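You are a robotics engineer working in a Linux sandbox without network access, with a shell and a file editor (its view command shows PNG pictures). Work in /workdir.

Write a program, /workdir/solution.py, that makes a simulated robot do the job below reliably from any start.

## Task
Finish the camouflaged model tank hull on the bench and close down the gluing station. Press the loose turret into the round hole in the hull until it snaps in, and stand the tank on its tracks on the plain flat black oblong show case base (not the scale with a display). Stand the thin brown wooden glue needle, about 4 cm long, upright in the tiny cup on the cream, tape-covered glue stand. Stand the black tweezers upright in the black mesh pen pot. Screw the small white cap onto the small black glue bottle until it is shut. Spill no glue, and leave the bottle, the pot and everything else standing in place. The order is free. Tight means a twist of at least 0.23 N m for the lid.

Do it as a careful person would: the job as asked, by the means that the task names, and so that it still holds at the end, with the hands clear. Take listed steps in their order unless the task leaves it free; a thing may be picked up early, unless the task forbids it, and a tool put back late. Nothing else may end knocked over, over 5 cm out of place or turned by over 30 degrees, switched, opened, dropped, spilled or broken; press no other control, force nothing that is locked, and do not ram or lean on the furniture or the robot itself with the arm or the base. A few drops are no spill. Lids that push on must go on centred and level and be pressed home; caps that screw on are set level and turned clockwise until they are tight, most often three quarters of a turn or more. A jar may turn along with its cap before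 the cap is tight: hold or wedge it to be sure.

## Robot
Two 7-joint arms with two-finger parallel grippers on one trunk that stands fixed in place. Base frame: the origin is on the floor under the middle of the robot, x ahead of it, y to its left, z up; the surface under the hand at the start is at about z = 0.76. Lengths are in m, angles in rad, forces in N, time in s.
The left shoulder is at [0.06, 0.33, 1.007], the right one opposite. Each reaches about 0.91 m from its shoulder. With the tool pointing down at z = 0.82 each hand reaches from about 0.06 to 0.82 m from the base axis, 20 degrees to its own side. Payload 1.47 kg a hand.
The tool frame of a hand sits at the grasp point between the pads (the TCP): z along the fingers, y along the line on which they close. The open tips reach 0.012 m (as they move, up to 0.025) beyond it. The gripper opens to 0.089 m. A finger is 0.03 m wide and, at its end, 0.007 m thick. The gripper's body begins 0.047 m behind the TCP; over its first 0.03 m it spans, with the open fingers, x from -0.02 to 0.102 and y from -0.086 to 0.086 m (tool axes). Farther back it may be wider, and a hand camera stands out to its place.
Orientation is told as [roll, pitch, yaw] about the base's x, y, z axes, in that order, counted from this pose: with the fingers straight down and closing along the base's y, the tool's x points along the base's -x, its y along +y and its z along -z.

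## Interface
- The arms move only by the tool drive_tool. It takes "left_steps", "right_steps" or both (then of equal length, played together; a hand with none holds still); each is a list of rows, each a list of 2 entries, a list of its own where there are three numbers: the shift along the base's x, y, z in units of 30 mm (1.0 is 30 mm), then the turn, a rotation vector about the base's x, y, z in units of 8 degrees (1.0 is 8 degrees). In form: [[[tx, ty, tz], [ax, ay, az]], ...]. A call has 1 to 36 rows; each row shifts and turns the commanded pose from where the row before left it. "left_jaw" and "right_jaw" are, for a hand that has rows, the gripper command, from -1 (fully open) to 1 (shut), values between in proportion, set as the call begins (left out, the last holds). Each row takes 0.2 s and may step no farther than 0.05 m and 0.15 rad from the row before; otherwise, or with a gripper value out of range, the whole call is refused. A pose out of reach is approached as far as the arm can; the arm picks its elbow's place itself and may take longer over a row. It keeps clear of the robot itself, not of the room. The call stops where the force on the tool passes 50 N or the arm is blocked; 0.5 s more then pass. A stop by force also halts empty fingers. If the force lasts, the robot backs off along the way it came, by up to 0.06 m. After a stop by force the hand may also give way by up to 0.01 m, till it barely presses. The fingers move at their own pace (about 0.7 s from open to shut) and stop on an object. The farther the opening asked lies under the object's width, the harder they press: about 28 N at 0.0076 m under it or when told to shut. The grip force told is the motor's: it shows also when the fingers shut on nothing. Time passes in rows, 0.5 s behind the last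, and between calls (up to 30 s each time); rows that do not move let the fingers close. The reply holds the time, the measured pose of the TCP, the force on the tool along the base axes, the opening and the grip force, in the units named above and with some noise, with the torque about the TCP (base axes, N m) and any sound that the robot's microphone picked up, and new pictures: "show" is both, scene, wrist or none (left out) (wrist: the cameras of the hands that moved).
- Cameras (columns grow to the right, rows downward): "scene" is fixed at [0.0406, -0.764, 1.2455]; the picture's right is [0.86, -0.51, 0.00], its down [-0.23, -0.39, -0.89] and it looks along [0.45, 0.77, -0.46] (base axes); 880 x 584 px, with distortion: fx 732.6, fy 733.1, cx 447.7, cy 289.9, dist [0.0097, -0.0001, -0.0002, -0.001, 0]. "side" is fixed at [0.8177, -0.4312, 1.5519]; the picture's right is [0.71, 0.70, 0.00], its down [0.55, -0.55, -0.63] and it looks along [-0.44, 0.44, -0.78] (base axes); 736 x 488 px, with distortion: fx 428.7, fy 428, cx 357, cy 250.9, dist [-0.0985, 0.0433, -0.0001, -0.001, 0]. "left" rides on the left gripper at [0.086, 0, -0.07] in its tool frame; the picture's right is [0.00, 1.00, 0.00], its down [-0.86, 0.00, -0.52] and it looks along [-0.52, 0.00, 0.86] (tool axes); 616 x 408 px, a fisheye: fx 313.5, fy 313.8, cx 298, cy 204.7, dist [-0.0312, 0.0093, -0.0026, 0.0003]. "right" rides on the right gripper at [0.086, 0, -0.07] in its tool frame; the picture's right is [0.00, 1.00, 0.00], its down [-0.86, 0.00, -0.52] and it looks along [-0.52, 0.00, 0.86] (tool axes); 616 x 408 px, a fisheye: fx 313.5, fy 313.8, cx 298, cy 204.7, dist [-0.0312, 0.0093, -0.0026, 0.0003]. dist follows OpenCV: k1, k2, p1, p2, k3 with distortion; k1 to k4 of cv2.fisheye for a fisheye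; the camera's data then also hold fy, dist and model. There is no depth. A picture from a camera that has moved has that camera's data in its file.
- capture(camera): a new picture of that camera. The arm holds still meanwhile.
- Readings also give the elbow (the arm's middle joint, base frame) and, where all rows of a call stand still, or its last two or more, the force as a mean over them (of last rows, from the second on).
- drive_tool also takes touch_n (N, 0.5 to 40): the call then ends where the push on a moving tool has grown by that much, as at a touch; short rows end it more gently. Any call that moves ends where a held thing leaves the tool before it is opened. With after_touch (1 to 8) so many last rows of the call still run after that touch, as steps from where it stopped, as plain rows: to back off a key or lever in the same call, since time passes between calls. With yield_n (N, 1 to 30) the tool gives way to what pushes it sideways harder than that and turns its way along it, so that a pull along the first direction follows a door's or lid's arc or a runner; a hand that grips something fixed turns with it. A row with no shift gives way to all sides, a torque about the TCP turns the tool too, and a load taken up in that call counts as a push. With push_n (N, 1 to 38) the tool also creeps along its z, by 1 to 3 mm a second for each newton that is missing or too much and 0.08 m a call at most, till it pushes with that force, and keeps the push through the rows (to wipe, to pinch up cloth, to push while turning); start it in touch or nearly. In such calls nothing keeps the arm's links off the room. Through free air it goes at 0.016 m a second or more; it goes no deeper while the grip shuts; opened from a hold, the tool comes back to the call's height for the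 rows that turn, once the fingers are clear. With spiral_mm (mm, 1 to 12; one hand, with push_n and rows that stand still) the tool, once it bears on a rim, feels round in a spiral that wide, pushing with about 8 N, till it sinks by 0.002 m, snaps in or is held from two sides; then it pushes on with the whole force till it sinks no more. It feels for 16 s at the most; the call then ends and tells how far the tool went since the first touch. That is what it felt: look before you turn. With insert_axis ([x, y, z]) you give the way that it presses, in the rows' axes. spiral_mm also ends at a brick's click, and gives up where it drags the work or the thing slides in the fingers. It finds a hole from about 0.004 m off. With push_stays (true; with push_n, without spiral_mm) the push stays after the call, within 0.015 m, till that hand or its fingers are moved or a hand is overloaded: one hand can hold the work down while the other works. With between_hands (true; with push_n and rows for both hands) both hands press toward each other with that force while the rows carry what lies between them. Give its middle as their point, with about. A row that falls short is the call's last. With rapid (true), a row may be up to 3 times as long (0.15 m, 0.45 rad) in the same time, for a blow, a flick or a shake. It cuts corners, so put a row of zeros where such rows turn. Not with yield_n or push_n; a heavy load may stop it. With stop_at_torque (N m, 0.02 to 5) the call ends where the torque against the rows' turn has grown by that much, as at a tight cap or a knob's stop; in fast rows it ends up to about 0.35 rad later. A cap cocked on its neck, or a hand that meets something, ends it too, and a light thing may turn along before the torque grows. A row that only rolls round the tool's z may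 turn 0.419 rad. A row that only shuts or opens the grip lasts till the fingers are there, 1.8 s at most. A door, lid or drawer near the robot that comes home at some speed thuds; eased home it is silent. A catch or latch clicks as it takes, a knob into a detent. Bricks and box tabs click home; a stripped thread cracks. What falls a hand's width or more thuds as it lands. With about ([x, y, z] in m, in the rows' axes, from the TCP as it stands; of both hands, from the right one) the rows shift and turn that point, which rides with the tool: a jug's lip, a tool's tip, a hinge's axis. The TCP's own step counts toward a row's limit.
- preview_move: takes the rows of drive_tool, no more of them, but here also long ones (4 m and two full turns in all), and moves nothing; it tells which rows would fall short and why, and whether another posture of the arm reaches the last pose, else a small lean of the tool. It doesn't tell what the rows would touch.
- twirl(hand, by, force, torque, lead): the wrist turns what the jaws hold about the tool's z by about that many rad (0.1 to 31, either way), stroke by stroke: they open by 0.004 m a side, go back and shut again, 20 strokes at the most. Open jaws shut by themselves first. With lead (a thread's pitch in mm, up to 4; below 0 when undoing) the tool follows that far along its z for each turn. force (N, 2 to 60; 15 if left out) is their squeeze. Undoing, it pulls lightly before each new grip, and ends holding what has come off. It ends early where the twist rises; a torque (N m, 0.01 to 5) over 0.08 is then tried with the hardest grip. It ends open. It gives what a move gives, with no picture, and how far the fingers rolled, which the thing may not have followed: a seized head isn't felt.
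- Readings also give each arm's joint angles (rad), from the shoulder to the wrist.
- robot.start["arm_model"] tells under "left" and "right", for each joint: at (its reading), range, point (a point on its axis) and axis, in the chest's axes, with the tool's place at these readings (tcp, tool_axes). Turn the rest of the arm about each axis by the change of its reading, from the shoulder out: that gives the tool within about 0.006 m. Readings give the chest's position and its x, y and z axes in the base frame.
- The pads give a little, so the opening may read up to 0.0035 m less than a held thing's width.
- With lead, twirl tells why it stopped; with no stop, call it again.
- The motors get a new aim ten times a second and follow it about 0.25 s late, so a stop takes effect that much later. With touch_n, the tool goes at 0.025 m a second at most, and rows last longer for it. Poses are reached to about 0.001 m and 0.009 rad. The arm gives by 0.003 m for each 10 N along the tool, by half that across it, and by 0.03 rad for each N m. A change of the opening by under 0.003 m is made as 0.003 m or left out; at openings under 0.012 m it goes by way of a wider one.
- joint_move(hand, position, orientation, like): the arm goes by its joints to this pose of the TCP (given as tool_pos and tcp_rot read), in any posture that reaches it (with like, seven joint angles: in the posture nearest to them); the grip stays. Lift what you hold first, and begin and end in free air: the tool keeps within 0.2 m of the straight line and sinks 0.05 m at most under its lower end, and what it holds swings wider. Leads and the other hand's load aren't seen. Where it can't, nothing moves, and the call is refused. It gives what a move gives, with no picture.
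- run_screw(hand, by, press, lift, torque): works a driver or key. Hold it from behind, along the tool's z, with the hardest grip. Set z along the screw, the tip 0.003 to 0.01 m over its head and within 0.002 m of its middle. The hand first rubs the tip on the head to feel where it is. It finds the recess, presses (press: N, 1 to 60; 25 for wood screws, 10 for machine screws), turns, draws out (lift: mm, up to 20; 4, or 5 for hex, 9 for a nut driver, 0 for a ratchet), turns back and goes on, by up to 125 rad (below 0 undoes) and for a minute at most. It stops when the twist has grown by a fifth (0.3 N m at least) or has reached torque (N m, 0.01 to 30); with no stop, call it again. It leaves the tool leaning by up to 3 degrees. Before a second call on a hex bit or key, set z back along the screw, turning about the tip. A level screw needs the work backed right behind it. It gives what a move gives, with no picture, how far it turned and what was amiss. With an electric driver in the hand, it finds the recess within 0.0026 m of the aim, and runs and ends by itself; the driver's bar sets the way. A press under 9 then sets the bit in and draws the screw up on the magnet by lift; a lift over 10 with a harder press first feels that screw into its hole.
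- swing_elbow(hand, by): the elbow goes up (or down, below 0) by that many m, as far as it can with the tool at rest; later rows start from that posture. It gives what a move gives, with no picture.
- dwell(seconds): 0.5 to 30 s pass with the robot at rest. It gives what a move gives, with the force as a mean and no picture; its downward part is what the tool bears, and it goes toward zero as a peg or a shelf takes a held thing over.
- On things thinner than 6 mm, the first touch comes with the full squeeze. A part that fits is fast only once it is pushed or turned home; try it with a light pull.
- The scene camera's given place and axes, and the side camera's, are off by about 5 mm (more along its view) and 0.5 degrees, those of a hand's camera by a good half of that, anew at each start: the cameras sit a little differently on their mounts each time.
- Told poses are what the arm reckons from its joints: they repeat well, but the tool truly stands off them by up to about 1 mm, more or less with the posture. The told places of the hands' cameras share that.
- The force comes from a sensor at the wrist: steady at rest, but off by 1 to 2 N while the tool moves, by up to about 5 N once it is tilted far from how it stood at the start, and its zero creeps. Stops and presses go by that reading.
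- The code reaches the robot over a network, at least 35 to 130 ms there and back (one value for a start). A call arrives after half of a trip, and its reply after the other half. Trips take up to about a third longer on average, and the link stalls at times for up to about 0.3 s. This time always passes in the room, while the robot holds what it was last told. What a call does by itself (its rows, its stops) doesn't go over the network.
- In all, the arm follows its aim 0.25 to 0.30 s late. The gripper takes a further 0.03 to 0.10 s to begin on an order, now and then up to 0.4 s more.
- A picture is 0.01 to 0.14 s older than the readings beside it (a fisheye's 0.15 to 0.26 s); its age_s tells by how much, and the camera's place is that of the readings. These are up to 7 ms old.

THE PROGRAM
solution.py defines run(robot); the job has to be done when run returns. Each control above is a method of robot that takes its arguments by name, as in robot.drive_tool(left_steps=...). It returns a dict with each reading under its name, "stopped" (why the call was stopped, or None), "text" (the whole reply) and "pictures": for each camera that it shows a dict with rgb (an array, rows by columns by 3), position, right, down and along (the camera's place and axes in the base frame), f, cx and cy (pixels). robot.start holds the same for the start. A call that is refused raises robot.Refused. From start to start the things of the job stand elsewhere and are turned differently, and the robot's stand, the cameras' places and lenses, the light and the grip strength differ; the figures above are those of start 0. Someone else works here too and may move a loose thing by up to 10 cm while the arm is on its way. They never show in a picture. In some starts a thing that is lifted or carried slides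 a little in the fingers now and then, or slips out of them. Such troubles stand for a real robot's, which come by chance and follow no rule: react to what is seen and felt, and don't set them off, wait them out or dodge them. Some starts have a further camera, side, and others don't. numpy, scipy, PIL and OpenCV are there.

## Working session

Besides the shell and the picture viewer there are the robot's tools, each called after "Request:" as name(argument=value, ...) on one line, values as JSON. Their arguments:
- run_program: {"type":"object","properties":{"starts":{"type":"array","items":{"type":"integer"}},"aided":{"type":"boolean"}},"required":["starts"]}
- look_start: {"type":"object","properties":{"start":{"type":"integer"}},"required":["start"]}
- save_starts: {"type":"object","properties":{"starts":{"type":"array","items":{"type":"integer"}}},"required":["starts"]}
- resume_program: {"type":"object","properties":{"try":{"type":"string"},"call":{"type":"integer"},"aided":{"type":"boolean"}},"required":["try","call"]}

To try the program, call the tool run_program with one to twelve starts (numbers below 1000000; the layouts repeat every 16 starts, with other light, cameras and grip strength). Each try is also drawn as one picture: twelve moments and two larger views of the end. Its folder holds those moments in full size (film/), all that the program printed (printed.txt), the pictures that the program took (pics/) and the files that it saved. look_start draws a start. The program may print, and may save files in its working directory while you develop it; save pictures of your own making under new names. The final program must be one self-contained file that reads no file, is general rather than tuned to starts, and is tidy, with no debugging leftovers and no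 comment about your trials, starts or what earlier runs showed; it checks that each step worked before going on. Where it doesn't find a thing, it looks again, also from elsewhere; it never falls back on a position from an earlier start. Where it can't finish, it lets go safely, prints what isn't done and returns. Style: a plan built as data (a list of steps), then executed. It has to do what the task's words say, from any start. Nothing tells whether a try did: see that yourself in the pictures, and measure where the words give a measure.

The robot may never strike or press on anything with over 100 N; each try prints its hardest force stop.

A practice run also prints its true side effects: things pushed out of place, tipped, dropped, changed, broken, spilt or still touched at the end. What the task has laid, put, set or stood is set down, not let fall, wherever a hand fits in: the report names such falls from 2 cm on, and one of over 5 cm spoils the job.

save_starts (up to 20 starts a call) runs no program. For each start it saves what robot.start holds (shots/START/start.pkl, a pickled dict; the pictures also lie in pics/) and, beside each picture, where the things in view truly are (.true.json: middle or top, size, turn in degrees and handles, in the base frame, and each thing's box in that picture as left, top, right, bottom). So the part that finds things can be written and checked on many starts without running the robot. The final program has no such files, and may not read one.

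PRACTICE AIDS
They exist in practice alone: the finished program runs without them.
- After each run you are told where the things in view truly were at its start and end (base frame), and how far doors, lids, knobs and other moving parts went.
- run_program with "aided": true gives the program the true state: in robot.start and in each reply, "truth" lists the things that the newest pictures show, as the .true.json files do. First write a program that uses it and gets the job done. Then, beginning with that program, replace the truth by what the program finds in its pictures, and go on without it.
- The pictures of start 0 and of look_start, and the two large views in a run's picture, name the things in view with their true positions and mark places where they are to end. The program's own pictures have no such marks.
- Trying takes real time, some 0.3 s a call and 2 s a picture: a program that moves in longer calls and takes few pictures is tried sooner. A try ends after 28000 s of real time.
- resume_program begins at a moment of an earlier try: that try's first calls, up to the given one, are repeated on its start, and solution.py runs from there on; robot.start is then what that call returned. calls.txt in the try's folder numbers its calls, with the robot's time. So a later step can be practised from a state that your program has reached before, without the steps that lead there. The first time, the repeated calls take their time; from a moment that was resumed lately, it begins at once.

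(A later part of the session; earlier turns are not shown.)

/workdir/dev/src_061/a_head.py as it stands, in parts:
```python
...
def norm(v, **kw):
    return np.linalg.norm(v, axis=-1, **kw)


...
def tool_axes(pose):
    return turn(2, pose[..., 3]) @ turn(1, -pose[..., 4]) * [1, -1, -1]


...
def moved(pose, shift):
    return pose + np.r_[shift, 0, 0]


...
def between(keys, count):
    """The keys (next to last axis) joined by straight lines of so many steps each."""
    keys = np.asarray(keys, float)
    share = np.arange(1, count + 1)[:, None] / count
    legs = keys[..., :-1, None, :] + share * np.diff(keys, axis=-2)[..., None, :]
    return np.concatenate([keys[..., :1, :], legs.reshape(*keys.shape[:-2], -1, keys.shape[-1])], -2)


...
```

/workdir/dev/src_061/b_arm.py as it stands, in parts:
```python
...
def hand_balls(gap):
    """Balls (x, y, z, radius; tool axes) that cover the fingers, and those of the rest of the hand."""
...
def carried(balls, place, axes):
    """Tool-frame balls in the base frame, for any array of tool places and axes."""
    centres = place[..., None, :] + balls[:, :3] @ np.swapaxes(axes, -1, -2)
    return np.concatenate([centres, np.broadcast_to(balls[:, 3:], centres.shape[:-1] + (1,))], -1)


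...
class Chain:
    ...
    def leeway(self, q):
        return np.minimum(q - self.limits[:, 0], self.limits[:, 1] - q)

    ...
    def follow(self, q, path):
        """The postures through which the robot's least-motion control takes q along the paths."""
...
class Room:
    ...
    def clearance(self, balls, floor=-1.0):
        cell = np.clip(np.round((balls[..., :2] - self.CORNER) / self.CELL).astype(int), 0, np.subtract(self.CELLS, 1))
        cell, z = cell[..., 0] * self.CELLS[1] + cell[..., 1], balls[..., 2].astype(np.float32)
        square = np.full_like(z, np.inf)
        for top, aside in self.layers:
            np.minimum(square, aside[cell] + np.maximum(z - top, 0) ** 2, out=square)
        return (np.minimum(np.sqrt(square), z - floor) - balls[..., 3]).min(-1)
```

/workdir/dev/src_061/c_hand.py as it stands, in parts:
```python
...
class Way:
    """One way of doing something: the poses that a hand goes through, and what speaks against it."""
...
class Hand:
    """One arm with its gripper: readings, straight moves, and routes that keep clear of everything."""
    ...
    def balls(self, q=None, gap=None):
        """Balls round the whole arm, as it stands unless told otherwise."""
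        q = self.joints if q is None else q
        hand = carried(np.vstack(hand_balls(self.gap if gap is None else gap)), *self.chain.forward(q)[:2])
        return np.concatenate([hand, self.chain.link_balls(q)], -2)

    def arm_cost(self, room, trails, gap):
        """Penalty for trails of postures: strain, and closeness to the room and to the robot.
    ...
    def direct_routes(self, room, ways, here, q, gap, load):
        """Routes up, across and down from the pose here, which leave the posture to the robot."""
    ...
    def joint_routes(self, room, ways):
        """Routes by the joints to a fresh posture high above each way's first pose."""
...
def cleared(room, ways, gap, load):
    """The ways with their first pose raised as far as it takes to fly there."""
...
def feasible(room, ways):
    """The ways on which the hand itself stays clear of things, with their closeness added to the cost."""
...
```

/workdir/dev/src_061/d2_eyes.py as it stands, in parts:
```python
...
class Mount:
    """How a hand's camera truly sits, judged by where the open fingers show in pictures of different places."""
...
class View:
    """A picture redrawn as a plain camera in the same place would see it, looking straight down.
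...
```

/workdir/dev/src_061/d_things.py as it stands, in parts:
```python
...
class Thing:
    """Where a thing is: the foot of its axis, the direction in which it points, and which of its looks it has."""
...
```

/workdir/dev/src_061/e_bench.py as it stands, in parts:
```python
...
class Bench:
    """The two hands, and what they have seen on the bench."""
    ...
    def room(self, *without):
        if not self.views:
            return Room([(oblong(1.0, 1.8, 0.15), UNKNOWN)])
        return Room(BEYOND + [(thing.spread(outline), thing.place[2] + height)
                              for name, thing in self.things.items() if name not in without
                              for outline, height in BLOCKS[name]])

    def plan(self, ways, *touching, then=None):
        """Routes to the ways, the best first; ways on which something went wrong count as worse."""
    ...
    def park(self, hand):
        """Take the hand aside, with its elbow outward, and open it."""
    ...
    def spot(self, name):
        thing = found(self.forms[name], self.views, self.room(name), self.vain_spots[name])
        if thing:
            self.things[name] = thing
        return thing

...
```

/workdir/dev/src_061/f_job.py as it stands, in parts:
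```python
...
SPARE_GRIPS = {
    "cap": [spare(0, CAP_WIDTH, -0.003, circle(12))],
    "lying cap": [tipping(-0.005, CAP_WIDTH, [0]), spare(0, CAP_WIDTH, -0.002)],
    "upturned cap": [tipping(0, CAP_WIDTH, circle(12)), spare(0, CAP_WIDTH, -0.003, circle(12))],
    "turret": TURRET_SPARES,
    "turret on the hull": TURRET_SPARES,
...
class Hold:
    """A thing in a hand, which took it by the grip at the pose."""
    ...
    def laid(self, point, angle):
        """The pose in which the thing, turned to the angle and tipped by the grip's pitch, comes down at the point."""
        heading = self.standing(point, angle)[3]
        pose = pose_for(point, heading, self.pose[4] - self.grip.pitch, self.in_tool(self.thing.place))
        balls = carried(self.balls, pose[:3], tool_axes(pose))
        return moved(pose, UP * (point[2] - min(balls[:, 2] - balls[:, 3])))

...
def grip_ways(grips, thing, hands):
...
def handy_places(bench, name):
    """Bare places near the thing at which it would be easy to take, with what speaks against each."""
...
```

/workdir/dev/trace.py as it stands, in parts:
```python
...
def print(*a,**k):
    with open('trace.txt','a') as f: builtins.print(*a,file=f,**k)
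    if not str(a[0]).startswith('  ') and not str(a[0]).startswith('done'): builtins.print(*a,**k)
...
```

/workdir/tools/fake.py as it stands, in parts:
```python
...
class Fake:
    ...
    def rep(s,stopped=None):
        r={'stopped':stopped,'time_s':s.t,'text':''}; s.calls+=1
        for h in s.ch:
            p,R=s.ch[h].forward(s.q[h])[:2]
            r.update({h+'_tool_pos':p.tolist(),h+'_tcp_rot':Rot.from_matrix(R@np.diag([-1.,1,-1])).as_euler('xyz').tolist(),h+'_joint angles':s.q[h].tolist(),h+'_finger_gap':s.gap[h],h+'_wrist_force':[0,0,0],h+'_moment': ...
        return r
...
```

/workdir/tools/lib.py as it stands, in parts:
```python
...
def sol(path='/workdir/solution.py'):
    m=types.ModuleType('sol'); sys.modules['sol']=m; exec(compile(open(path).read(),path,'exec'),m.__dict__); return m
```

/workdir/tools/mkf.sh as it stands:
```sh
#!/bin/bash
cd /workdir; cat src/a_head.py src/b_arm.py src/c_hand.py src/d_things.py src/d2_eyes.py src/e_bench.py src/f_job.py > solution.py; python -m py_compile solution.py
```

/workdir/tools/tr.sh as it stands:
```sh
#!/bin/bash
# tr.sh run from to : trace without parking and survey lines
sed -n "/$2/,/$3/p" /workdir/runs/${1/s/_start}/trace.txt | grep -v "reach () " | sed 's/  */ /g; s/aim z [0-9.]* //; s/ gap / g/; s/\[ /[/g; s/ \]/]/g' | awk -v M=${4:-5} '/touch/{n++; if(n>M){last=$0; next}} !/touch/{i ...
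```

Request:
run_program(starts=[0], aided=true)

```text
start 0: the program crashed; ended at 62 s after 45 calls; force stops 1, the hardest at 50 N; side effects: hull is still touched; picture: runs/065_start0/film.png
truly, at the start (base frame, m): model tank hull middle [0.368, 0.074, 0.771], turned -106.0 degrees; case top [0.316, 0.19, 0.772], turned -86.0 degrees; glue needle middle [0.273, 0.125, 0.762], turned -90.0 degrees; glue cup top [0.331, -0.041, 0.779], turned -90.0 degrees; black tweezers middle [0.264, -0.289, 0.764], turned -65.0 degrees; pen pot top [0.62, -0.237, 0.764], turned 113.0 degrees; lens glue bottle middle [0.664, -0.089, 0.796], turned 116.0 degrees; curing box power switch middle [0.495, -0.365, 0.866], turned to 8.0 degrees (shut 8.0, open -8.0); show case middle [0.316, 0.19, 0.766], turned -86.0 degrees; lid middle [0.48, -0.22, 0.768], turned -90.0 degrees; used foil sheet middle [0.36, -0.212, 0.76], its own corners [[0.309, -0.193, 0.76], [0.323, -0.251, 0.76], [0.41, -0.231, 0.76], [0.397, -0.172, 0.76]], 100% lying open; holographic foil sheet middle [0.345, -0.141, 0.76], its own corners [[0.282, -0.115, 0.76], [0.299, -0.192, 0.765], [0.408, -0.168, 0.76], [0.391, -0.09, 0.76]], 100% lying open; clear backing film middle [0.288, -0.196, 0.76], its own corners [[0.271, -0.174, 0.76], [0.284, -0.223, 0.76], [0.305, -0.217, 0.76], [0.292, -0.169, 0.76]], 100% lying open; dusting brush middle [0.462, 0.345, 0.765], turned -86.0 degrees; curing box start button middle [0.495, -0.49, 0.867], slid to -0.0 (shut 0.0, open 0.004); grey turret tray middle [0.585, 0.215, 0.768], turned -90.0 degrees
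truly, at the end (base frame, m): model tank hull middle [0.367, 0.108, 0.771], turned -124.0 degrees; case top [0.314, 0.197, 0.772], turned -84.0 degrees; glue needle middle [0.273, 0.125, 0.762], turned -90.0 degrees; glue cup top [0.331, -0.041, 0.779], turned -90.0 degrees; black tweezers middle [0.264, -0.289, 0.764], turned -65.0 degrees; pen pot top [0.62, -0.237, 0.764], turned 113.0 degrees; lens glue bottle middle [0.664, -0.089, 0.796], turned 116.0 degrees; foil snippet middle [0.416, 0.008, 0.76], its own corners [[0.408, 0.017, 0.76], [0.406, 0.001, 0.76], [0.424, -0.001, 0.76], [0.426, 0.015, 0.76]], 100% lying open; foil snippet middle [0.415, -0.012, 0.76], its own corners [[0.405, -0.008, 0.76], [0.407, -0.02, 0.76], [0.425, -0.016, 0.76], [0.423, -0.004, 0.76]], 100% lying open; model road wheel middle [0.376, -0.027, 0.762], turned -69.0 degrees; rolled tape scrap middle [0.362, -0.034, 0.762], turned 7.0 degrees; taped glue stand middle [0.327, -0.039, 0.779], turned -97.0 degrees; foil offcut middle [0.458, 0.001, 0.76], its own corners [[0.43, 0.041, 0.76], [0.439, -0.043, 0.76], [0.483, -0.039, 0.76], [0.485, 0.047, 0.76]], 100% lying open; model hatch middle [0.377, -0.051, 0.765], turned 40.0 degrees; model stowage box middle [0.383, -0.06, 0.766], turned 5.0 degrees; model road wheel middle [0.396, -0.058, 0.766], turned 87.0 degrees
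truly, parts that move: curing box power switch turns from 8 (shut) to -8 (open) degrees: 8 at the start, 8 to 8 on the way, 8 at the end; curing box start button slides from 0 (shut) to 4 (open) mm: -0 at the start, -0 to -0 on the way, -0 at the end
up 0.019 False z 0.0204 gap 0.0 [ 0.01 -0.06  0.18] 0.0
up 0.016 False z 0.0161 gap 0.0496 [-0.11  0.    0.15] 27.6
up 0.013 False z 0.0127 gap 0.0496 [-0.04 -0.03  0.34] 27.8
up 0.01 False z 0.0107 gap 0.0496 [-0.07 -0.2   0.36] 28.2
up 0.007 False z 0.006 gap 0.05 [-0.19 -0.21  0.33] 27.7
up 0.004 False z 0.0043 gap 0.05 [-0.07  0.    0.23] 27.1
up 0.001 False z 0.0014 gap 0.0496 [ 0.   -0.3   0.31] 28.0
up -0.004 True z -0.0026 gap 0.05 [-0.49 -1.43  4.06] 27.3
0.0 0.0
Traceback (most recent call last):
  File "solution.py", line 1928, in run
    hand.go(P(0.09)); print(hand.lift(),hand.gap); hand.go(P(0.015)); hand.touch(P(0)); hand.set_gap(0.06); hand.go(P(0.09))
                                                   ~~~~~~~^^^^^^^^^^
  File "solution.py", line 455, in go
    raise Setback(f"the {self.side} hand did not reach its place")
<run_path>.Setback: the left hand did not reach its place
```

```bash
cd /workdir; tail -12 runs/065_start0/calls.txt | cut -c1-250; tail -12 runs/065_start0/trace.txt
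```

```text
34 49.9 s drive_tool
35 51.3 s drive_tool
36 52.8 s drive_tool
37 53.6 s drive_tool
38 55.2 s drive_tool
39 56.5 s drive_tool
40 56.9 s drive_tool
41 57.8 s drive_tool
42 59.2 s drive_tool
43 60.2 s drive_tool
44 61.1 s drive_tool
45 62.1 s drive_tool
   touch False [0.3643 0.0758 0.7864] [-16.   0.] aim z 0.7862 F [ 0.2 -0.3  0.4] gap 0.06
   shut left 0.0496 [0.3643 0.0758 0.7866] [-16.   0.] F [ 0.  -0.2  0.2]
   lift 0.31
up 0.001 False z 0.0014 gap 0.0496 [ 0.   -0.3   0.31] 28.0
   touch True [0.3651 0.0746 0.7809] [-16.   0.] aim z 0.7812 F [0.3 0.1 0.5] gap 0.06
   shut left 0.05 [0.365  0.0734 0.7826] [-16.   0.] F [-0.7 -1.5  4.2]
   lift 4.06
up -0.004 True z -0.0026 gap 0.05 [-0.49 -1.43  4.06] 27.3
   shut left 0.0496 [0.3649 0.0762 0.7898] [-16.  -0.] F [ 0.2 -0.2  0.1]
   STOPPED drive_tool stopped in row 1 (left hand): the held thing left the tool; the commanded pose is now the measured one [0.3649 0.076  0.8742] [-16.  -0.] t 57
   lift 0.0
0.0 0.0
```

View /workdir/runs/065_start0/film.png

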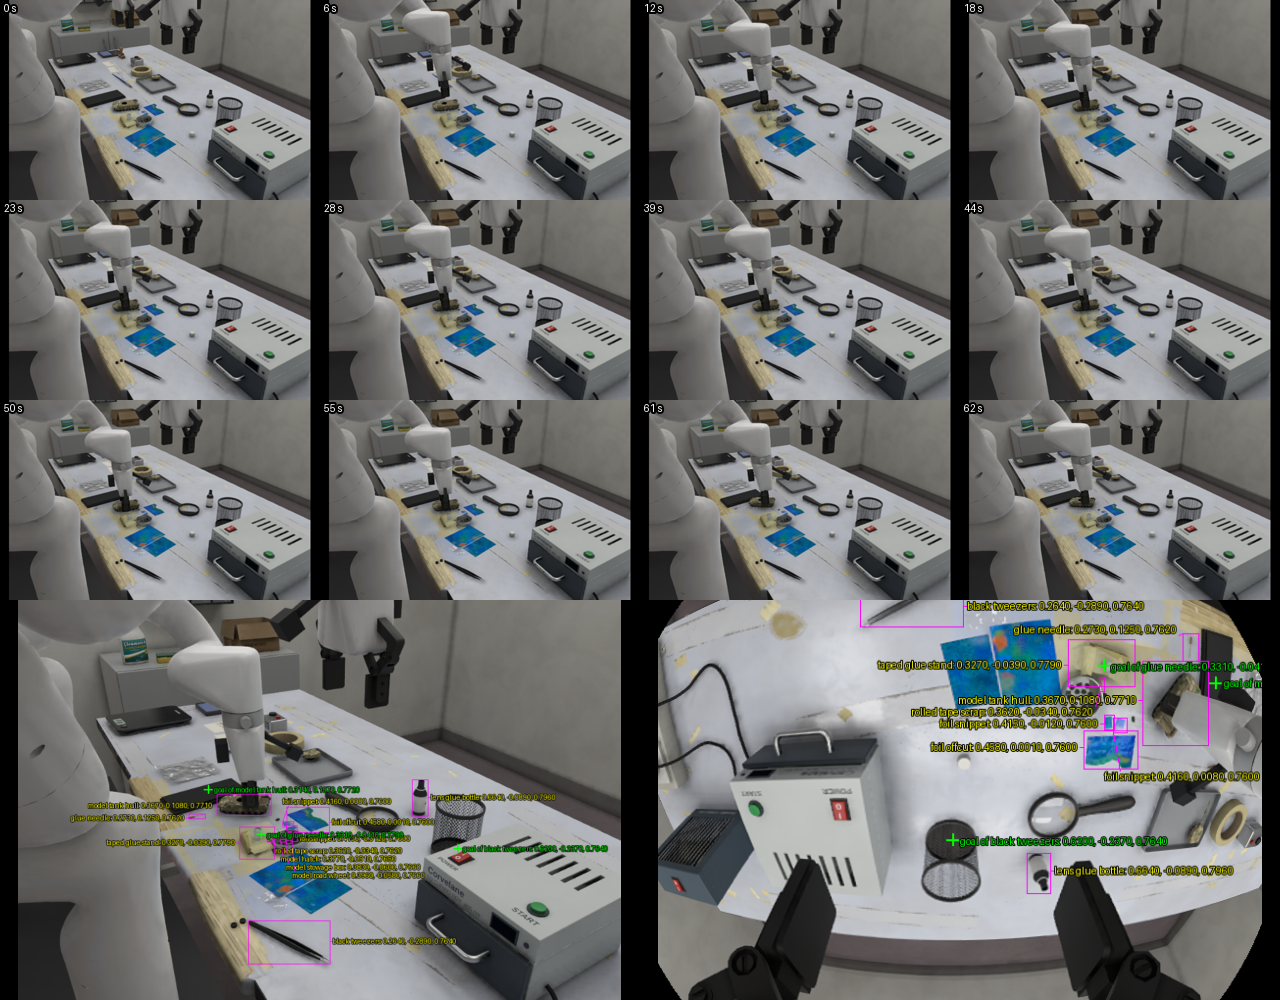

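```bash
cd /workdir; grep -l "left the tool" runs/*_start*/trace.txt runs/*_start*/printed.txt 2>/dev/null | sed 's/runs\///; s/\/.*//' | sort -u | tr '\n' ' '; echo; ls -d runs/*_start0 | tr '\n' ' '; echo; for f in runs/0[3-6]*_start*/trace.txt; do grep -B3 "left the tool" $f | grep -E "shut|left the tool" | sed 's/  */ /g; s/drive_tool stopped//; s/the held thing left the tool; the commanded pose is now the measured one//' | cut -c1-110 | sed "s|^|$(basename $(dirname $f)) |"; done | tail -80
```

```text
013_start0 014_start0 015_start0 018_start0 019_start0 020_start0 023_start0 035_start10 035_start6 038_start25 047_start31 048_start32 053_start39 054_start49 061_start53 061_start58 061_start59 061_start60 061_start61 065_start0 
runs/002_start0 runs/003_start0 runs/005_start0 runs/006_start0 runs/007_start0 runs/008_start0 runs/009_start0 runs/010_start0 runs/011_start0 runs/012_start0 runs/013_start0 runs/014_start0 runs/015_start0 runs/016_start0 runs/017_start0 runs/018_start0 runs/019_start0 runs/020_start0 runs/021_start0 runs/022_start0 runs/023_start0 runs/024_start0 runs/025_start0 runs/026_start0 runs/027_start0 runs/028_start0 runs/029_start0 runs/065_start0 
035_start10  shut left 0.0029 [ 0.2186 -0.1286 0.7848] [-98. 0.] F [ 0.7 -0.4 1.2]
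035_start10 setback, stand the tweezers in the pen pot: the left arm was stopped (left hand): 
035_start6  shut right 0.0036 [0.3034 0.1758 0.7875] [ 0. 50.] F [-0.9 -0.4 5.4]
035_start6 setback, stand the needle in the glue cup: the right arm was stopped (right hand): 
047_start31  shut left 0.0031 [0.2618 0.1245 0.7849] [180. 0.] F [ 1.2 -0.5 2.8]
047_start31  STOPPED  in row 1 (left hand):  [0.2619 0.125 0.7994] [180. 0.] t 260
047_start31  shut left 0.0031 [0.2694 0.1145 0.7881] [-176. -15.] F [-0.2 1.4 7.1]
047_start31  STOPPED  in row 1 (left hand):  [0.2693 0.1143 0.8024] [-176. -16.] t 337
048_start32  shut right 0.0025 [ 0.2426 -0.2368 0.7901] [-64. 38.] F [0.4 0.1 0.5]
048_start32  STOPPED  in row 6 (right hand):  [ 0.2427 -0.2369 0.9387] [-64. 38.] t 375
048_start32  shut right 0.0086 [ 0.2664 -0.2004 0.788 ] [-66. 50.] F [0.9 0.3 4.9]
048_start32  STOPPED joint_move stopped (right hand):  [ 0.6135 -0.2206 1.0674] [-147. -25.] t 516
053_start39  shut right 0.0036 [0.2492 0.126 0.7844] [ 1. 63.] F [ 0.5 -0.8 5.3]
053_start39  STOPPED  in row 16 (right hand):  [ 0.3492 -0.046 0.8582] [-15. -18.] t 354
054_start49  shut left 0.0348 [0.3521 0.0777 0.8097] [-5. -0.] F [-1. -1.3 0.3]
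054_start49  STOPPED  in row 5 (left hand):  [0.3464 0.101 0.8501] [-5. -0.] t 614
061_start53  shut left 0.0356 [0.6588 0.3155 0.7956] [0. 0.] F [-0.1 0.3 0.1]
061_start53  STOPPED  in row 17 (left hand):  [0.3878 0.1016 0.8292] [-6. 0.] t 517
061_start58  shut left 0.0035 [0.2512 0.1759 0.7862] [ 1. 57.] F [ 0.5 -0.1 7.2]
061_start58  STOPPED  in row 4 (left hand):  [0.3513 0.0093 0.9325] [ -0. -24.] t 374
061_start59  shut right 0.0352 [0.3325 0.081 0.8086] [107. -0.] F [-0.3 0. -0.3]
061_start59  STOPPED  in row 5 (right hand):  [0.3289 0.0898 0.8494] [99. -0.] t 519
061_start60  shut left 0.0359 [0.6099 0.2672 0.7955] [1. 0.] F [0.1 0.2 0. ]
061_start60  STOPPED  in row 10 (left hand):  [0.4637 0.1498 0.8347] [-2. 0.] t 406
061_start61  shut left 0.0352 [0.6097 0.3178 0.7971] [0. 0.] F [0.1 0.5 0. ]
061_start61  STOPPED  in row 5 (left hand):  [0.593 0.3071 0.8356] [-7. 0.] t 531
061_start61  shut left 0.0355 [0.5846 0.3076 0.7967] [-7. -0.] F [-0.1 0.5 -0.1]
061_start61  STOPPED  in row 5 (left hand):  [0.5643 0.2898 0.8345] [-16. 0.] t 628
061_start61  shut left 0.0352 [0.5665 0.3129 0.7974] [-26. 0.] F [-0.2 0.2 -0.3]
061_start61  STOPPED  in row 10 (left hand):  [0.498 0.2477 0.8351] [20. 1.] t 731
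061_start61  shut left 0.0352 [0.3921 0.1459 0.8094] [91. 1.] F [0.2 0.2 0. ]
061_start61  STOPPED  in row 16 (left hand):  [0.3067 0.2736 0.8502] [13. 1.] t 955
061_start61  shut left 0.0328 [0.3341 0.21 0.8163] [35. 0.] F [ 0.2 -0.3 0.5]
061_start61  STOPPED  in row 7 (left hand):  [0.3078 0.2707 0.8494] [18. -0.] t 1515
065_start0  shut left 0.0496 [0.3649 0.0762 0.7898] [-16. -0.] F [ 0.2 -0.2 0.1]
065_start0  STOPPED  in row 1 (left hand):  [0.3649 0.076 0.8742] [-16. -0.] t 57
```

```bash
cd /workdir; tools/mkf.sh; tools/tr.sh 061s53 'the turret slipped' 'not done' 3 | head -60; cat tools/fake.py | head -90; cat tools/lib.py
```

```text
setback, set the turret into the hull: the turret slipped out of the fingers
 found upturned turret 0.56 [0.3871 0.1567] -168
 located [51] upturned turret 0.62 [0.3881 0.1573] -169
 handy cpu 1.5 [(4.1, 0.47, 0.2, 101), (4.6, 0.46, 0.26, -79), (5.4, 0.41, 0.31, 11), (5.6, 0.41, 0.31, -34), (5.8, 0.46, 0.26, -124), (5.9, 0.47, 0.2, -79)]
 reach ('turret',) left [0.4254 0.1648 0.8261] [-169. 31.] -> [0.3315 0.146 0.7851] [-169. 25.] cost 4.8 cpu 4.1 t 607
 located [52] upturned turret 0.61 [0.3889 0.1579] -122
 located [53] upturned turret 0.66 [0.3883 0.158] -167
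 reach ('turret',) left [0.3512 0.1497 0.8261] [13. 31.] -> [0.3319 0.1454 0.7851] [13. -25.] cost 5.0 cpu 4.6 t 634
 located [54] upturned turret 0.63 [0.3886 0.158] -168
 touch True [0.3309 0.1465 0.7886] [12. -25.] F [-0.3 0.5 0.4] g0.0112
 shut left 0.0028 [0.3307 0.1467 0.7911] [12. -25.] F [-0.5 0.6 -0.1]
 touch True [0.4576 0.2577 0.7967] [-78. -25.] F [-0.8 0.5 -1.2] g0.0028
 located [55] upturned turret 0.65 [0.4684 0.1995] -259
 handy cpu 1.5 [(3.2, 0.47, 0.2, -259), (3.9, 0.46, 0.26, -79), (5.1, 0.47, 0.2, -79), (5.1, 0.41, 0.31, 11), (5.2, 0.46, 0.26, -124), (5.3, 0.41, 0.31, -34)]
 reach ('turret',) left [0.4612 0.2368 0.8261] [-79. 31.] -> [0.4585 0.2508 0.7851] [-79. 25.] cost 4.0 cpu 4.9 t 676
 located [56] upturned turret 0.59 [0.4683 0.1995] -260
 touch True [0.4587 0.2511 0.7888] [-80. 25.] F [0. 0.2 0.7] g0.0108
 shut left 0.0028 [0.459 0.2509 0.7906] [-80. 25.] F [0.1 0.1 0.1]
 touch True [0.4605 0.251 0.7903] [-79. 25.] F [0. 0.2 0.7] g0.0028
 located [57] upturned turret 0.62 [0.4697 0.1994] -258
 handy cpu 1.5 [(3.1, 0.47, 0.2, -258), (3.9, 0.46, 0.26, -78), (4.9, 0.47, 0.2, -78), (5.1, 0.46, 0.26, -123), (5.1, 0.41, 0.31, 12), (5.2, 0.47, 0.2, 57)]
 reach ('turret',) left [0.4617 0.2365 0.8261] [-78. 31.] -> [0.4588 0.2504 0.7851] [-78. 25.] cost 4.0 cpu 4.6 t 711
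 located [58] upturned turret 0.60 [0.4696 0.1993] -264
 touch True [0.4654 0.2515 0.7887] [-84. 25.] F [0.1 0.3 0.9] g0.0108
 shut left 0.0028 [0.4652 0.2511 0.7904] [-84. 25.] F [0.2 0. 0.2]
 touch True [0.4591 0.251 0.79] [-78. 25.] F [0.4 0.3 -0.1] g0.0028
setback, set the turret into the hull: no arm can get there
 located [59] upturned turret 0.58 [0.4692 0.2002] -259
 handy cpu 1.4 [(3.5, 0.47, 0.2, -259), (3.6, 0.46, 0.26, -79), (4.8, 0.47, 0.2, -79), (4.9, 0.46, 0.26, -124), (4.9, 0.41, 0.31, -34), (5.1, 0.47, 0.32, -79)]
 reach ('turret',) left [0.4765 0.1629 0.8261] [-259. 31.] -> [0.4581 0.2569 0.7851] [-259. 25.] cost 4.0 cpu 7.5 t 764
 located [60] upturned turret 0.55 [0.4691 0.2005] -259
 touch True [0.4571 0.2574 0.7889] [101. 25.] F [-0.6 0.3 -0.9] g0.0108
 shut left 0.0032 [0.4571 0.2573 0.7908] [101. 25.] F [-0.5 0.2 -1.2]
 touch True [0.4586 0.2564 0.7904] [101. 25.] F [-0.9 0.2 -1.2] g0.0028
 located [61] upturned turret 0.62 [0.4692 0.1982] -259
 handy cpu 1.6 [(3.4, 0.47, 0.2, -259), (3.6, 0.46, 0.26, -79), (4.8, 0.47, 0.2, -79), (4.9, 0.46, 0.26, -124), (5.0, 0.41, 0.31, -34), (5.1, 0.47, 0.32, -79)]
 reach ('turret',) left [0.4763 0.1608 0.8261] [-259. 31.] -> [0.4583 0.2549 0.7851] [-259. 25.] cost 4.0 cpu 6.8 t 804
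 located [62] upturned turret 0.62 [0.4693 0.1988] -260
 touch True [0.4576 0.2546 0.7888] [101. 25.] F [-0.5 0.3 -0.4] g0.0108
 shut left 0.0032 [0.4574 0.2546 0.7902] [101. 25.] F [-0.2 0.3 -0.8]
 touch True [0.4587 0.2567 0.7898] [101. 25.] F [-0.9 0.2 -1.1] g0.0028
 located [63] upturned turret 0.54 [0.4689 0.2006] -260
 handy cpu 1.4 [(3.4, 0.47, 0.2, -260), (3.6, 0.46, 0.26, -80), (4.9, 0.47, 0.2, -80), (4.9, 0.46, 0.26, -125), (5.0, 0.41, 0.31, -35), (5.3, 0.41, 0.31, 10)]
 reach ('turret',) left [0.4758 0.1632 0.8261] [-260. 31.] -> [0.4584 0.2574 0.7851] [-260. 25.] cost 4.0 cpu 6.6 t 844
 located [64] upturned turret 0.59 [0.4688 0.2001] -260
 touch True [0.4569 0.2576 0.7887] [100. 25.] F [-0.6 0.5 -0.2] g0.0112
 shut left 0.0028 [0.457 0.2575 0.7908] [100. 25.] F [-0.5 0.1 -0.4]
 touch True [0.4601 0.2573 0.7902] [100. 25.] F [-0.5 0.3 -0.9] g0.0028
setback, set the turret into the hull: no arm can get there
 located [65] upturned turret 0.60 [0.4704 0.1998] -260
 handy cpu 1.5 [(3.3, 0.47, 0.2, -260), (3.7, 0.46, 0.26, -80), (4.9, 0.47, 0.2, -80), (5.0, 0.46, 0.26, -125), (5.1, 0.41, 0.31, -35), (5.3, 0.41, 0.31, 10)]
 reach ('turret',) left [0.4772 0.1624 0.8261] [-260. 31.] -> [0.4706 0.1986 0.7851] [-260. 25.] cost 4.0 cpu 7.3 t 889
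 located [66] upturned turret 0.54 [0.4701 0.2005] -259
 touch True [0.4714 0.1991 0.7876] [100. 25.] F [-1.1 0.3 -0.2] g0.0412
 shut left 0.0352 [0.4709 0.2006 0.7916] [101. 25.] F [-0.8 0.1 -0.4]
 touch True [0.4697 0.2024 0.7915] [101. 25.] F [-0.3 -0.1 -0.5] g0.0352
 located [67] upturned turret 0.63 [0.4688 0.2016] -260
 handy cpu 1.5 [(3.3, 0.47, 0.2, -260), (3.7, 0.46, 0.26, -80), (5.1, 0.41, 0.31, -35), (5.1, 0.47, 0.2, -80), (5.3, 0.41, 0.31, 10), (5.3, 0.46, 0.26, -125)]
 reach ('turret',) left [0.4755 0.1642 0.8261] [-260. 31.] -> [0.469 0.2003 0.7851] [-260. 25.] cost 4.0 cpu 7.4 t 931
 located [68] upturned turret 0.56 [0.4687 0.2016] -260
import pickle,sys,json,glob,copy,numpy as np
from scipy.spatial.transform import Rotation as Rot
class Fake:
    class Refused(Exception): pass
    def __init__(s,G,start,verbose=True):
        s.G=G; s.start=pickle.load(open(f'shots/{start}/start.pkl','rb')); s.v=verbose
        T={}
        for f in glob.glob(f'shots/{start}/pics/*.true.json'):
            for t in json.load(open(f))['things']: T[t['name'],'top' in t]=t
        s.start['truth']=list(T.values())
        s.ch={h:G['Chain'](s.start['arm_model'][h],s.start['chest position']) for h in('left','right')}
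        s.q={h:np.array(s.start[h+'_joint angles']) for h in s.ch}; s.gap={h:0.0888 for h in s.ch}; s.t=0; s.calls=0; s.log=[]
    def rep(s,stopped=None):
        r={'stopped':stopped,'time_s':s.t,'text':''}; s.calls+=1
        for h in s.ch:
            p,R=s.ch[h].forward(s.q[h])[:2]
            r.update({h+'_tool_pos':p.tolist(),h+'_tcp_rot':Rot.from_matrix(R@np.diag([-1.,1,-1])).as_euler('xyz').tolist(),h+'_joint angles':s.q[h].tolist(),h+'_finger_gap':s.gap[h],h+'_wrist_force':[0,0,0],h+'_moment':[0,0,0]})
        return r
    def drive_tool(s,**k):
        for h in s.ch:
            if h+'_jaw' in k: s.gap[h]=0.0444*(1-k[h+'_jaw'])
            if h+'_steps' in k:
                p,R=s.ch[h].forward(s.q[h])[:2]; path=[]; ab=np.array(k.get('about',[0.,0,0]))
                for a,b in k[h+'_steps']:
                    assert np.linalg.norm(a)*0.03<=0.05 and np.linalg.norm(b)*np.radians(8)<=0.15,(a,b)
                    D=Rot.from_rotvec(np.array(b)*np.radians(8)).as_matrix(); p=p+np.array(a)*0.03+ab-D@ab; ab=D@ab; R=D@R
                    path.append([*p,np.arctan2(R[0,1],-R[1,1]),np.arctan2(R[2,0],-R[2,2])])
                tr,miss=s.ch[h].follow(s.q[h],np.array(path+path[-1:]*2)); s.q[h]=tr[-1]; s.t+=0.2*len(path)+0.6
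                if s.v and len(path)>3: print('   drive',h,len(path),np.round(path[-1],3),np.round(tr[-1],2),'leeway',s.ch[h].leeway(tr).min().round(2))
        return s.rep('touch' if 'touch_n' in k and False else None)
    def joint_move(s,hand,position,orientation,like):
        s.q[hand]=np.array(like); s.t+=2; s.log.append((hand,like))
        if s.v: print('   jmove',hand,np.round(position,3),np.round(like,2))
        return s.rep()
    def preview_move(s,**k):
        assert len(list(k.values())[0])<=36; return {}
    def dwell(s,seconds): return s.rep()
    def capture(s,camera): return {'pictures':{camera:{}},'truth':[]}
if __name__=='__main__':
    import os; G={'__name__':'sol'}; import types; m=types.ModuleType('sol'); sys.modules['sol']=m; G=m.__dict__; exec(compile(open('solution.py').read(),'solution.py','exec'),G)
    f=Fake(G,int(sys.argv[1])); os.makedirs('/tmp/fk',exist_ok=True); os.chdir('/tmp/fk'); G['run'](f)
import sys,types,pickle,numpy as np
sys.path.insert(0,'/workdir/tools'); sys.path.insert(0,'/workdir/dev')
def sol(path='/workdir/solution.py'):
    m=types.ModuleType('sol'); sys.modules['sol']=m; exec(compile(open(path).read(),path,'exec'),m.__dict__); return m
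```

```bash
cd /workdir; cat > tools/offb.py <<'E'
"""a Bench rebuilt offline from a run's pictures"""
import sys,pickle,glob,numpy as np,time
sys.path.insert(0,'/workdir/tools')
from lib import sol
from fake import Fake
np.set_printoptions(suppress=True,linewidth=170,precision=3)
def load(f): return pickle.load(open(f,'rb'))
def offbench(path,at,survey=0,m=None):
    m=m or sol(); f=Fake(m.__dict__,0,verbose=False); P=lambda i:load(glob.glob(path+'/%03d_*.pkl'%i)[0])
    st=P(at)['state']
    for h in f.q: f.q[h]=np.array(st[h+'_joint angles'])
    f.start.update(f.rep()); b=m.Bench(f); H={h.side:h for h in b.hands}
    first=[P(i) for i in range(10)]
    for s in H: b.mounts[H[s]]=m.Mount([p for p in first if p['side']==s])
    V=lambda p:m.View(p,b.mounts[H[p['side']]])
    b.views=[V(p) for p in first]
    for n in ("curing box","bottle","pot","case","hull","cup"): b.spot(n)
    if survey: b.views=[V(P(i)) for i in range(survey,survey+10)]
    b.V=lambda i:V(P(i))
    return m,f,b
E
cat > /tmp/t1.py <<'E'
import sys; sys.path.insert(0,'/workdir/tools')
from offb import *
m,f,b=offbench('runs/061_start53',55,41)
b.things['filled cup']=b.things.pop('cup'); b.things['filled pot']=b.things.pop('pot')
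for k,t in b.things.items(): print(k,t.place,t.angle/m.DEG)
b.things['turret']=m.Thing(np.array([0.4684,0.1995,m.BENCH]),-259*m.DEG,'upturned turret')
b.park(b.hands[0])
places=m.handy_places(b,'turret')
print([(round(c,1),t.place[:2],round(t.angle/m.DEG)) for c,t in places])
grips={'upturned turret':m.SPARE_GRIPS['upturned turret'][:1]}
ways=m.grip_ways(grips,b.things['turret'],b.hands)
routes=b.plan(ways,'turret')
for r in routes: print(r.way.hand.side,r.cost,r.by_joints,r.way.poses[-1])
r=routes[0]; hand=r.way.hand; hold=m.Hold('turret',b.things['turret'],r.way.grip,r.way.poses[-1]); room=b.room('turret')
W=[m.Way(hand,[m.moved(p,m.UP*0.03),p],hold.grip.gap,c) for p,c in [(hold.laid(t.place,t.angle),c) for c,t in places]]
for w in W:
    c=m.cleared(room,[w],hold.grip.width,hold.balls); fe=m.feasible(room,c)
    body=m.carried(m.hand_balls(w.gap)[1],w.poses[1][:3],m.tool_axes(w.poses[1]))
    print(w.poses[1][:3],w.poses[1][3:]/m.DEG,len(c),len(fe),'body',room.clearance(body,m.BENCH),[x.cost for x in hand.direct_routes(room,fe,r.way.poses[-1],r.trail[-1],hold.grip.width,hold.balls)],[x.cost for x in hand.joint_routes(room,fe)])
E
export OMP_NUM_THREADS=1; python3 /tmp/t1.py
```

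```text
curing box [ 0.55  -0.314  0.76 ] -179.94181960058404
bottle [ 0.482 -0.094  0.76 ] 0.0
case [0.31  0.229 0.76 ] -8.540236346839738
hull [0.389 0.101 0.76 ] 174.27694241415924
filled cup [0.381 0.007 0.779] 0.0
filled pot [ 0.638 -0.186  0.76 ] 0.0
[(np.float64(3.1), array([0.47, 0.2 ]), -259), (np.float64(3.9), array([0.46, 0.26]), -79), (np.float64(4.4), array([0.47, 0.2 ]), -79), (np.float64(5.1), array([0.41, 0.31]), 11), (np.float64(5.2), array([0.46, 0.26]), -124), (np.float64(5.3), array([0.41, 0.31]), -34), (np.float64(5.5), array([0.47, 0.32]), -79), (np.float64(5.6), array([0.47, 0.2 ]), 56), (np.float64(5.8), array([0.46, 0.26]), -214), (np.float64(6.1), array([0.41, 0.31]), -79), (np.float64(6.5), array([0.46, 0.26]), -34), (np.float64(6.6), array([0.69, 0.11]), -214), (np.float64(6.9), array([0.69, 0.11]), -124), (np.float64(7.7), array([0.47, 0.32]), -169)]
left 2.803656247988046 False [ 0.466  0.214  0.786 -1.379  1.152]
left 3.1255661524816865 True [ 0.466  0.214  0.786 -1.379  1.152]
left 3.3516704996400306 True [ 0.466  0.214  0.786 -1.379  1.152]
left 3.5798998780733857 True [ 0.466  0.214  0.786 -1.379  1.152]
[0.476 0.171 0.794] [-79. -42.] 1 1 body 0.014247768878936768 [] [np.float64(5.405549987001393), np.float64(5.47636152720533), np.float64(5.521769640853975), np.float64(5.869430726538048)]
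[0.454 0.289 0.794] [-259.  -42.] 1 1 body 0.014247768878936768 [] [np.float64(6.165906847743738), np.float64(6.235716006492941), np.float64(6.227530589828378)]
[0.464 0.229 0.794] [-259.  -42.] 1 1 body 0.014247768878936768 [] [np.float64(6.696027906226719), np.float64(6.788315167313697), np.float64(6.755003761201229), np.float64(9.173112487925893)]
[0.381 0.304 0.794] [-169.  -42.] 1 1 body 0.0037038916200399404 [] [np.float64(11.231188148562396), np.float64(10.177594051341638)]
[0.476 0.284 0.794] [ 56. -42.] 1 1 body 0.014247768878936768 [] [np.float64(7.400499351675566), np.float64(7.440789511933175), np.float64(7.518637956774473), np.float64(7.6473293778817)]
[0.386 0.326 0.794] [-214.  -42.] 1 1 body 0.014247768878936768 [] [np.float64(7.683259763790526)]
[0.464 0.349 0.794] [-259.  -42.] 1 0 body -0.009739703685045245 [] []
[0.454 0.176 0.794] [-124.  -42.] 1 0 body -0.007752245903015136 [] []
[0.484 0.244 0.794] [-34. -42.] 1 1 body 0.014247768878936768 [] [np.float64(8.033202876088966), np.float64(8.094066156830918), np.float64(8.181315376129067), np.float64(8.526899292634328)]
[0.404 0.339 0.794] [-259.  -42.] 1 0 body -0.003946862369775775 [] []
[0.436 0.276 0.794] [-214.  -42.] 1 1 body 0.014247768878936768 [] [np.float64(11.233319527055466), np.float64(8.968851186602114)]
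[0.714 0.094 0.794] [-34. -42.] 1 0 body -0.014154619723558429 [] []
[0.706 0.134 0.794] [ 56. -42.] 1 1 body 0.014247768878936768 [] []
[0.499 0.326 0.794] [ 11. -42.] 1 1 body 0.014247768878936768 [] [np.float64(9.984687026646247), np.float64(10.050963320919164), np.float64(10.132633675339966), np.float64(10.468582996092433)]
```

```bash
cd /workdir; cat >> /tmp/t1.py <<'E'
print('----')
r0=m.Hand.rated
def rated(self,room,routes,postures):
    if routes:
        trails,miss=self.chain.follow(np.array(postures),m.between([r.keys for r in routes],12))
        for r,t,x in zip(routes,trails,miss):
            print('keys z',[round(k[2],3) for k in r.keys],'miss',x,'leeway',self.chain.leeway(t).min(0),'step',m.norm(np.diff(t,axis=0)).max(),'arm',self.arm_cost(room,t,0.04), 'links',room.clearance(self.balls(t,0.04)[...,m.LINKS,:][...,1:,:],m.CLUTTER).min())
            print(t[::6])
    return r0(self,room,routes,postures)
m.Hand.rated=rated
for r in routes[:2]:
  for w in W[:1]:
    fe=m.feasible(room,m.cleared(room,[w],hold.grip.width,hold.balls))
    print(hand.direct_routes(room,fe,r.way.poses[-1],r.trail[-1],hold.grip.width,hold.balls))
E
python3 /tmp/t1.py | sed -n '/----/,$p'; sed -n 60,174p src/b_arm.py
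```

```text
----
keys z [np.float64(0.786), np.float64(0.835), np.float64(0.835), np.float64(0.829), np.float64(0.794)] miss 0.007537523530001615 leeway [2.241 1.478 2.667 0.675 1.56  1.733 0.246] step 0.41988263305864876 arm 0.5244544145175374 links 0.03400000631809234
[[ 0.142  0.454 -0.359  2.392  1.494  1.317 -2.808]
 [ 0.154  0.371 -0.374  2.418  1.459  1.307 -2.751]
 [ 0.164  0.288 -0.387  2.438  1.422  1.296 -2.69 ]
 [ 0.532  0.047 -0.267  2.437  0.362  0.596 -1.407]
 [ 0.813  0.504 -0.232  1.838 -0.398  1.374 -0.607]
 [ 0.812  0.51  -0.232  1.839 -0.398  1.367 -0.605]
 [ 0.812  0.515 -0.231  1.84  -0.397  1.361 -0.603]
 [ 0.808  0.548 -0.229  1.845 -0.395  1.326 -0.59 ]
 [ 0.804  0.582 -0.226  1.848 -0.393  1.292 -0.578]]
[]
keys z [np.float64(0.786), np.float64(0.835), np.float64(0.835), np.float64(0.829), np.float64(0.794)] miss 0.008499814136947153 leeway [2.245 1.399 2.321 0.668 1.785 1.548 0.311] step 0.46317165350201817 arm 0.3736941500806656 links 0.03400000631809234
[[-0.773  0.5    0.577  2.408  1.266  0.946 -2.743]
 [-0.792  0.41   0.597  2.432  1.267  0.991 -2.691]
 [-0.809  0.321  0.614  2.451  1.269  1.042 -2.637]
 [-0.471  0.06   0.734  2.442  0.272  0.58  -1.341]
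 [ 0.111  0.581  0.598  1.803 -0.726  1.558 -0.366]
 [ 0.112  0.587  0.596  1.803 -0.729  1.554 -0.363]
 [ 0.113  0.593  0.594  1.804 -0.732  1.549 -0.359]
 [ 0.119  0.626  0.583  1.808 -0.749  1.523 -0.338]
 [ 0.126  0.661  0.572  1.809 -0.767  1.499 -0.317]]
[]
        self.sign[::2] = np.sign(model["axis"][0][2])

    def forward(self, q):
        """Place and axes of the tool, the elbow, the wrist, and the axes of the seven links."""
        links, axes = [], np.eye(3)
        for joint in range(7):
            axes = axes @ turn(2 - joint % 2, q[..., joint] * self.sign[joint])
            links.append(axes)
        elbow = self.shoulder + links[2] @ self.UPPER
        wrist = elbow + links[3] @ self.FORE
        return wrist + links[5] @ self.HAND, axes @ self.FLIP, elbow, wrist, links

    def postures(self, pose):
        """All postures that reach the pose, on a grid of angles of the last joint."""
        q7 = np.linspace(*self.limits[6], 240)
        r6 = tool_axes(pose) @ self.FLIP @ turn(2, -q7)
        span = pose[:3] - r6 @ self.HAND - self.shoulder
        length = norm(span, keepdims=True)
        a, b = norm(self.UPPER), norm(self.FORE)
        found = []
        with np.errstate(invalid="ignore", divide="ignore"):
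            q4 = (np.arccos((length[:, 0] ** 2 - a * a - b * b) / (2 * a * b))
                  + math.atan2(*self.UPPER[::2]) - math.atan2(*self.FORE[::2]))
            bend = turn(1, q4)
            u, u3 = span / length, (self.UPPER + bend @ self.FORE) / length
            v3 = np.cross([0, 1, 0], u3)
            along = (u * r6[:, :, 1]).sum(1, keepdims=True)
            across = r6[:, :, 1] - along * u
            size = norm(across, keepdims=True)
            cos = -((bend[:, :, 2] * u3).sum(1) / (bend[:, :, 2] * v3).sum(1))[:, None] * along / size
            for side in (1, -1):
                v = (cos * across + side * np.sqrt(1 - cos ** 2) * np.cross(u, across)) / size
                r3 = np.stack([u, v, np.cross(u, v)], 2) @ np.stack([u3, v3, np.cross(u3, v3)], 1)
                rest = np.swapaxes(r3 @ bend, 1, 2) @ r6
                q5, q6 = np.arctan2(-rest[:, 0, 1], rest[:, 1, 1]), np.arctan2(-rest[:, 2, 0], rest[:, 2, 2])
                for k in (1, -1):
                    found.append(np.c_[np.arctan2(k * r3[:, 1, 2], k * r3[:, 0, 2]), k * np.arccos(r3[:, 2, 2]),
                                       np.arctan2(k * r3[:, 2, 1], -k * r3[:, 2, 0]), q4, q5, q6, q7])
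            q = np.vstack(found) * self.sign
            return q[self.leeway(q).min(1) > 0.15]

    def good_postures(self, pose, count):
        """The most relaxed postures at the pose, unlike each other."""
        q, chosen = self.postures(pose), []
        q = q[np.argsort(self.strain(q))]
        while len(q) and len(chosen) < count:
            chosen.append(q[0])
            q = q[norm(q - q[0]) > 1.0]
        return chosen

    def leeway(self, q):
        return np.minimum(q - self.limits[:, 0], self.limits[:, 1] - q)

    def strain(self, q):
        """How awkward a posture is: joints near their limits, a low elbow, twisted arms."""
        low_elbow = self.shoulder[2] + 0.3 - self.forward(q)[2][..., 2]
        return (12 * (np.clip(0.45 - self.leeway(q), 0, None) ** 2).sum(-1) + 2 * low_elbow
                + 0.05 * q[..., 2] ** 2 + 0.02 * q[..., 4] ** 2)

    def follow(self, q, path):
        """The postures through which the robot's least-motion control takes q along the paths."""
        goal_axes, trail, miss = tool_axes(path), [], 0
        for step in range(path.shape[-2]):
            for _ in range(2):
                place, axes, elbow, wrist, links = self.forward(q)
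                pivots = np.stack([self.shoulder + 0 * place] * 3 + [elbow, wrist, wrist, place], -2)
                spins = np.stack([link[..., 2 - j % 2] for j, link in enumerate(links)], -2) * self.sign[:, None]
                rates = np.concatenate([np.cross(spins, place[..., None, :] - pivots), spins], -1)
                twist = np.cross(axes, goal_axes[..., step, :, :], axis=-2).sum(-1) / 2
                error = np.concatenate([path[..., step, :3] - place, twist], -1)
                square = np.swapaxes(rates, -1, -2) @ rates + 1e-5 * np.eye(6)
                q = q + (rates @ np.linalg.solve(square, error[..., None]))[..., 0]
            trail.append(q)
            miss = np.maximum(miss, norm(error[..., :3]))
        return np.stack(trail, -2), miss

    def link_balls(self, q):
        """Balls round the upper arm (three), the forearm (three) and the wrist (two)."""
        _, _, elbow, wrist, links = self.forward(q)
        knee = elbow + links[3][..., 0] * self.FORE[0]
        centres = [*(self.shoulder + share * (elbow - self.shoulder) for share in (0, 0.5, 1)),
                   *(knee + share * (wrist - knee) for share in (0.2, 0.45, 0.75)),
                   wrist, wrist + links[5][..., 0] * self.HAND[0]]
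        radii = np.broadcast_to([0.075, 0.075, 0.075, 0.06, 0.055, 0.055, 0.06, 0.05], elbow.shape[:-1] + (8,))
        return np.concatenate([np.stack(centres, -2), radii[..., None]], -1)


class Room:
    """What stands on the bench, as outlines with heights, for measuring clearances."""

    CELL, CORNER, CELLS = 0.002, np.array([-0.1, -0.9]), (600, 900)

    def __init__(self, blocks):
        cells = {}
        for outline, top in blocks:
            corners = np.round((outline - self.CORNER)[:, ::-1] / self.CELL).astype(np.int32)
            cells.setdefault(top, []).append(corners.tobytes())
        self.layers = [(np.float32(top), self.distances(*outlines)) for top, outlines in cells.items()]

    @staticmethod
    @lru_cache(32)
    def distances(*outlines):
        """For each cell, the square of the level distance to the nearest of the outlines."""
        free = np.ones(Room.CELLS, np.uint8)
        for outline in outlines:
            cv2.fillPoly(free, [np.frombuffer(outline, np.int32).reshape(-1, 2)], 0)
        return (cv2.distanceTransform(free, cv2.DIST_L2, 5).ravel() * np.float32(Room.CELL)) ** 2

    def clearance(self, balls, floor=-1.0):
        cell = np.clip(np.round((balls[..., :2] - self.CORNER) / self.CELL).astype(int), 0, np.subtract(self.CELLS, 1))
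        cell, z = cell[..., 0] * self.CELLS[1] + cell[..., 1], balls[..., 2].astype(np.float32)
        square = np.full_like(z, np.inf)
        for top, aside in self.layers:
            np.minimum(square, aside[cell] + np.maximum(z - top, 0) ** 2, out=square)
        return (np.minimum(np.sqrt(square), z - floor) - balls[..., 3]).min(-1)
```

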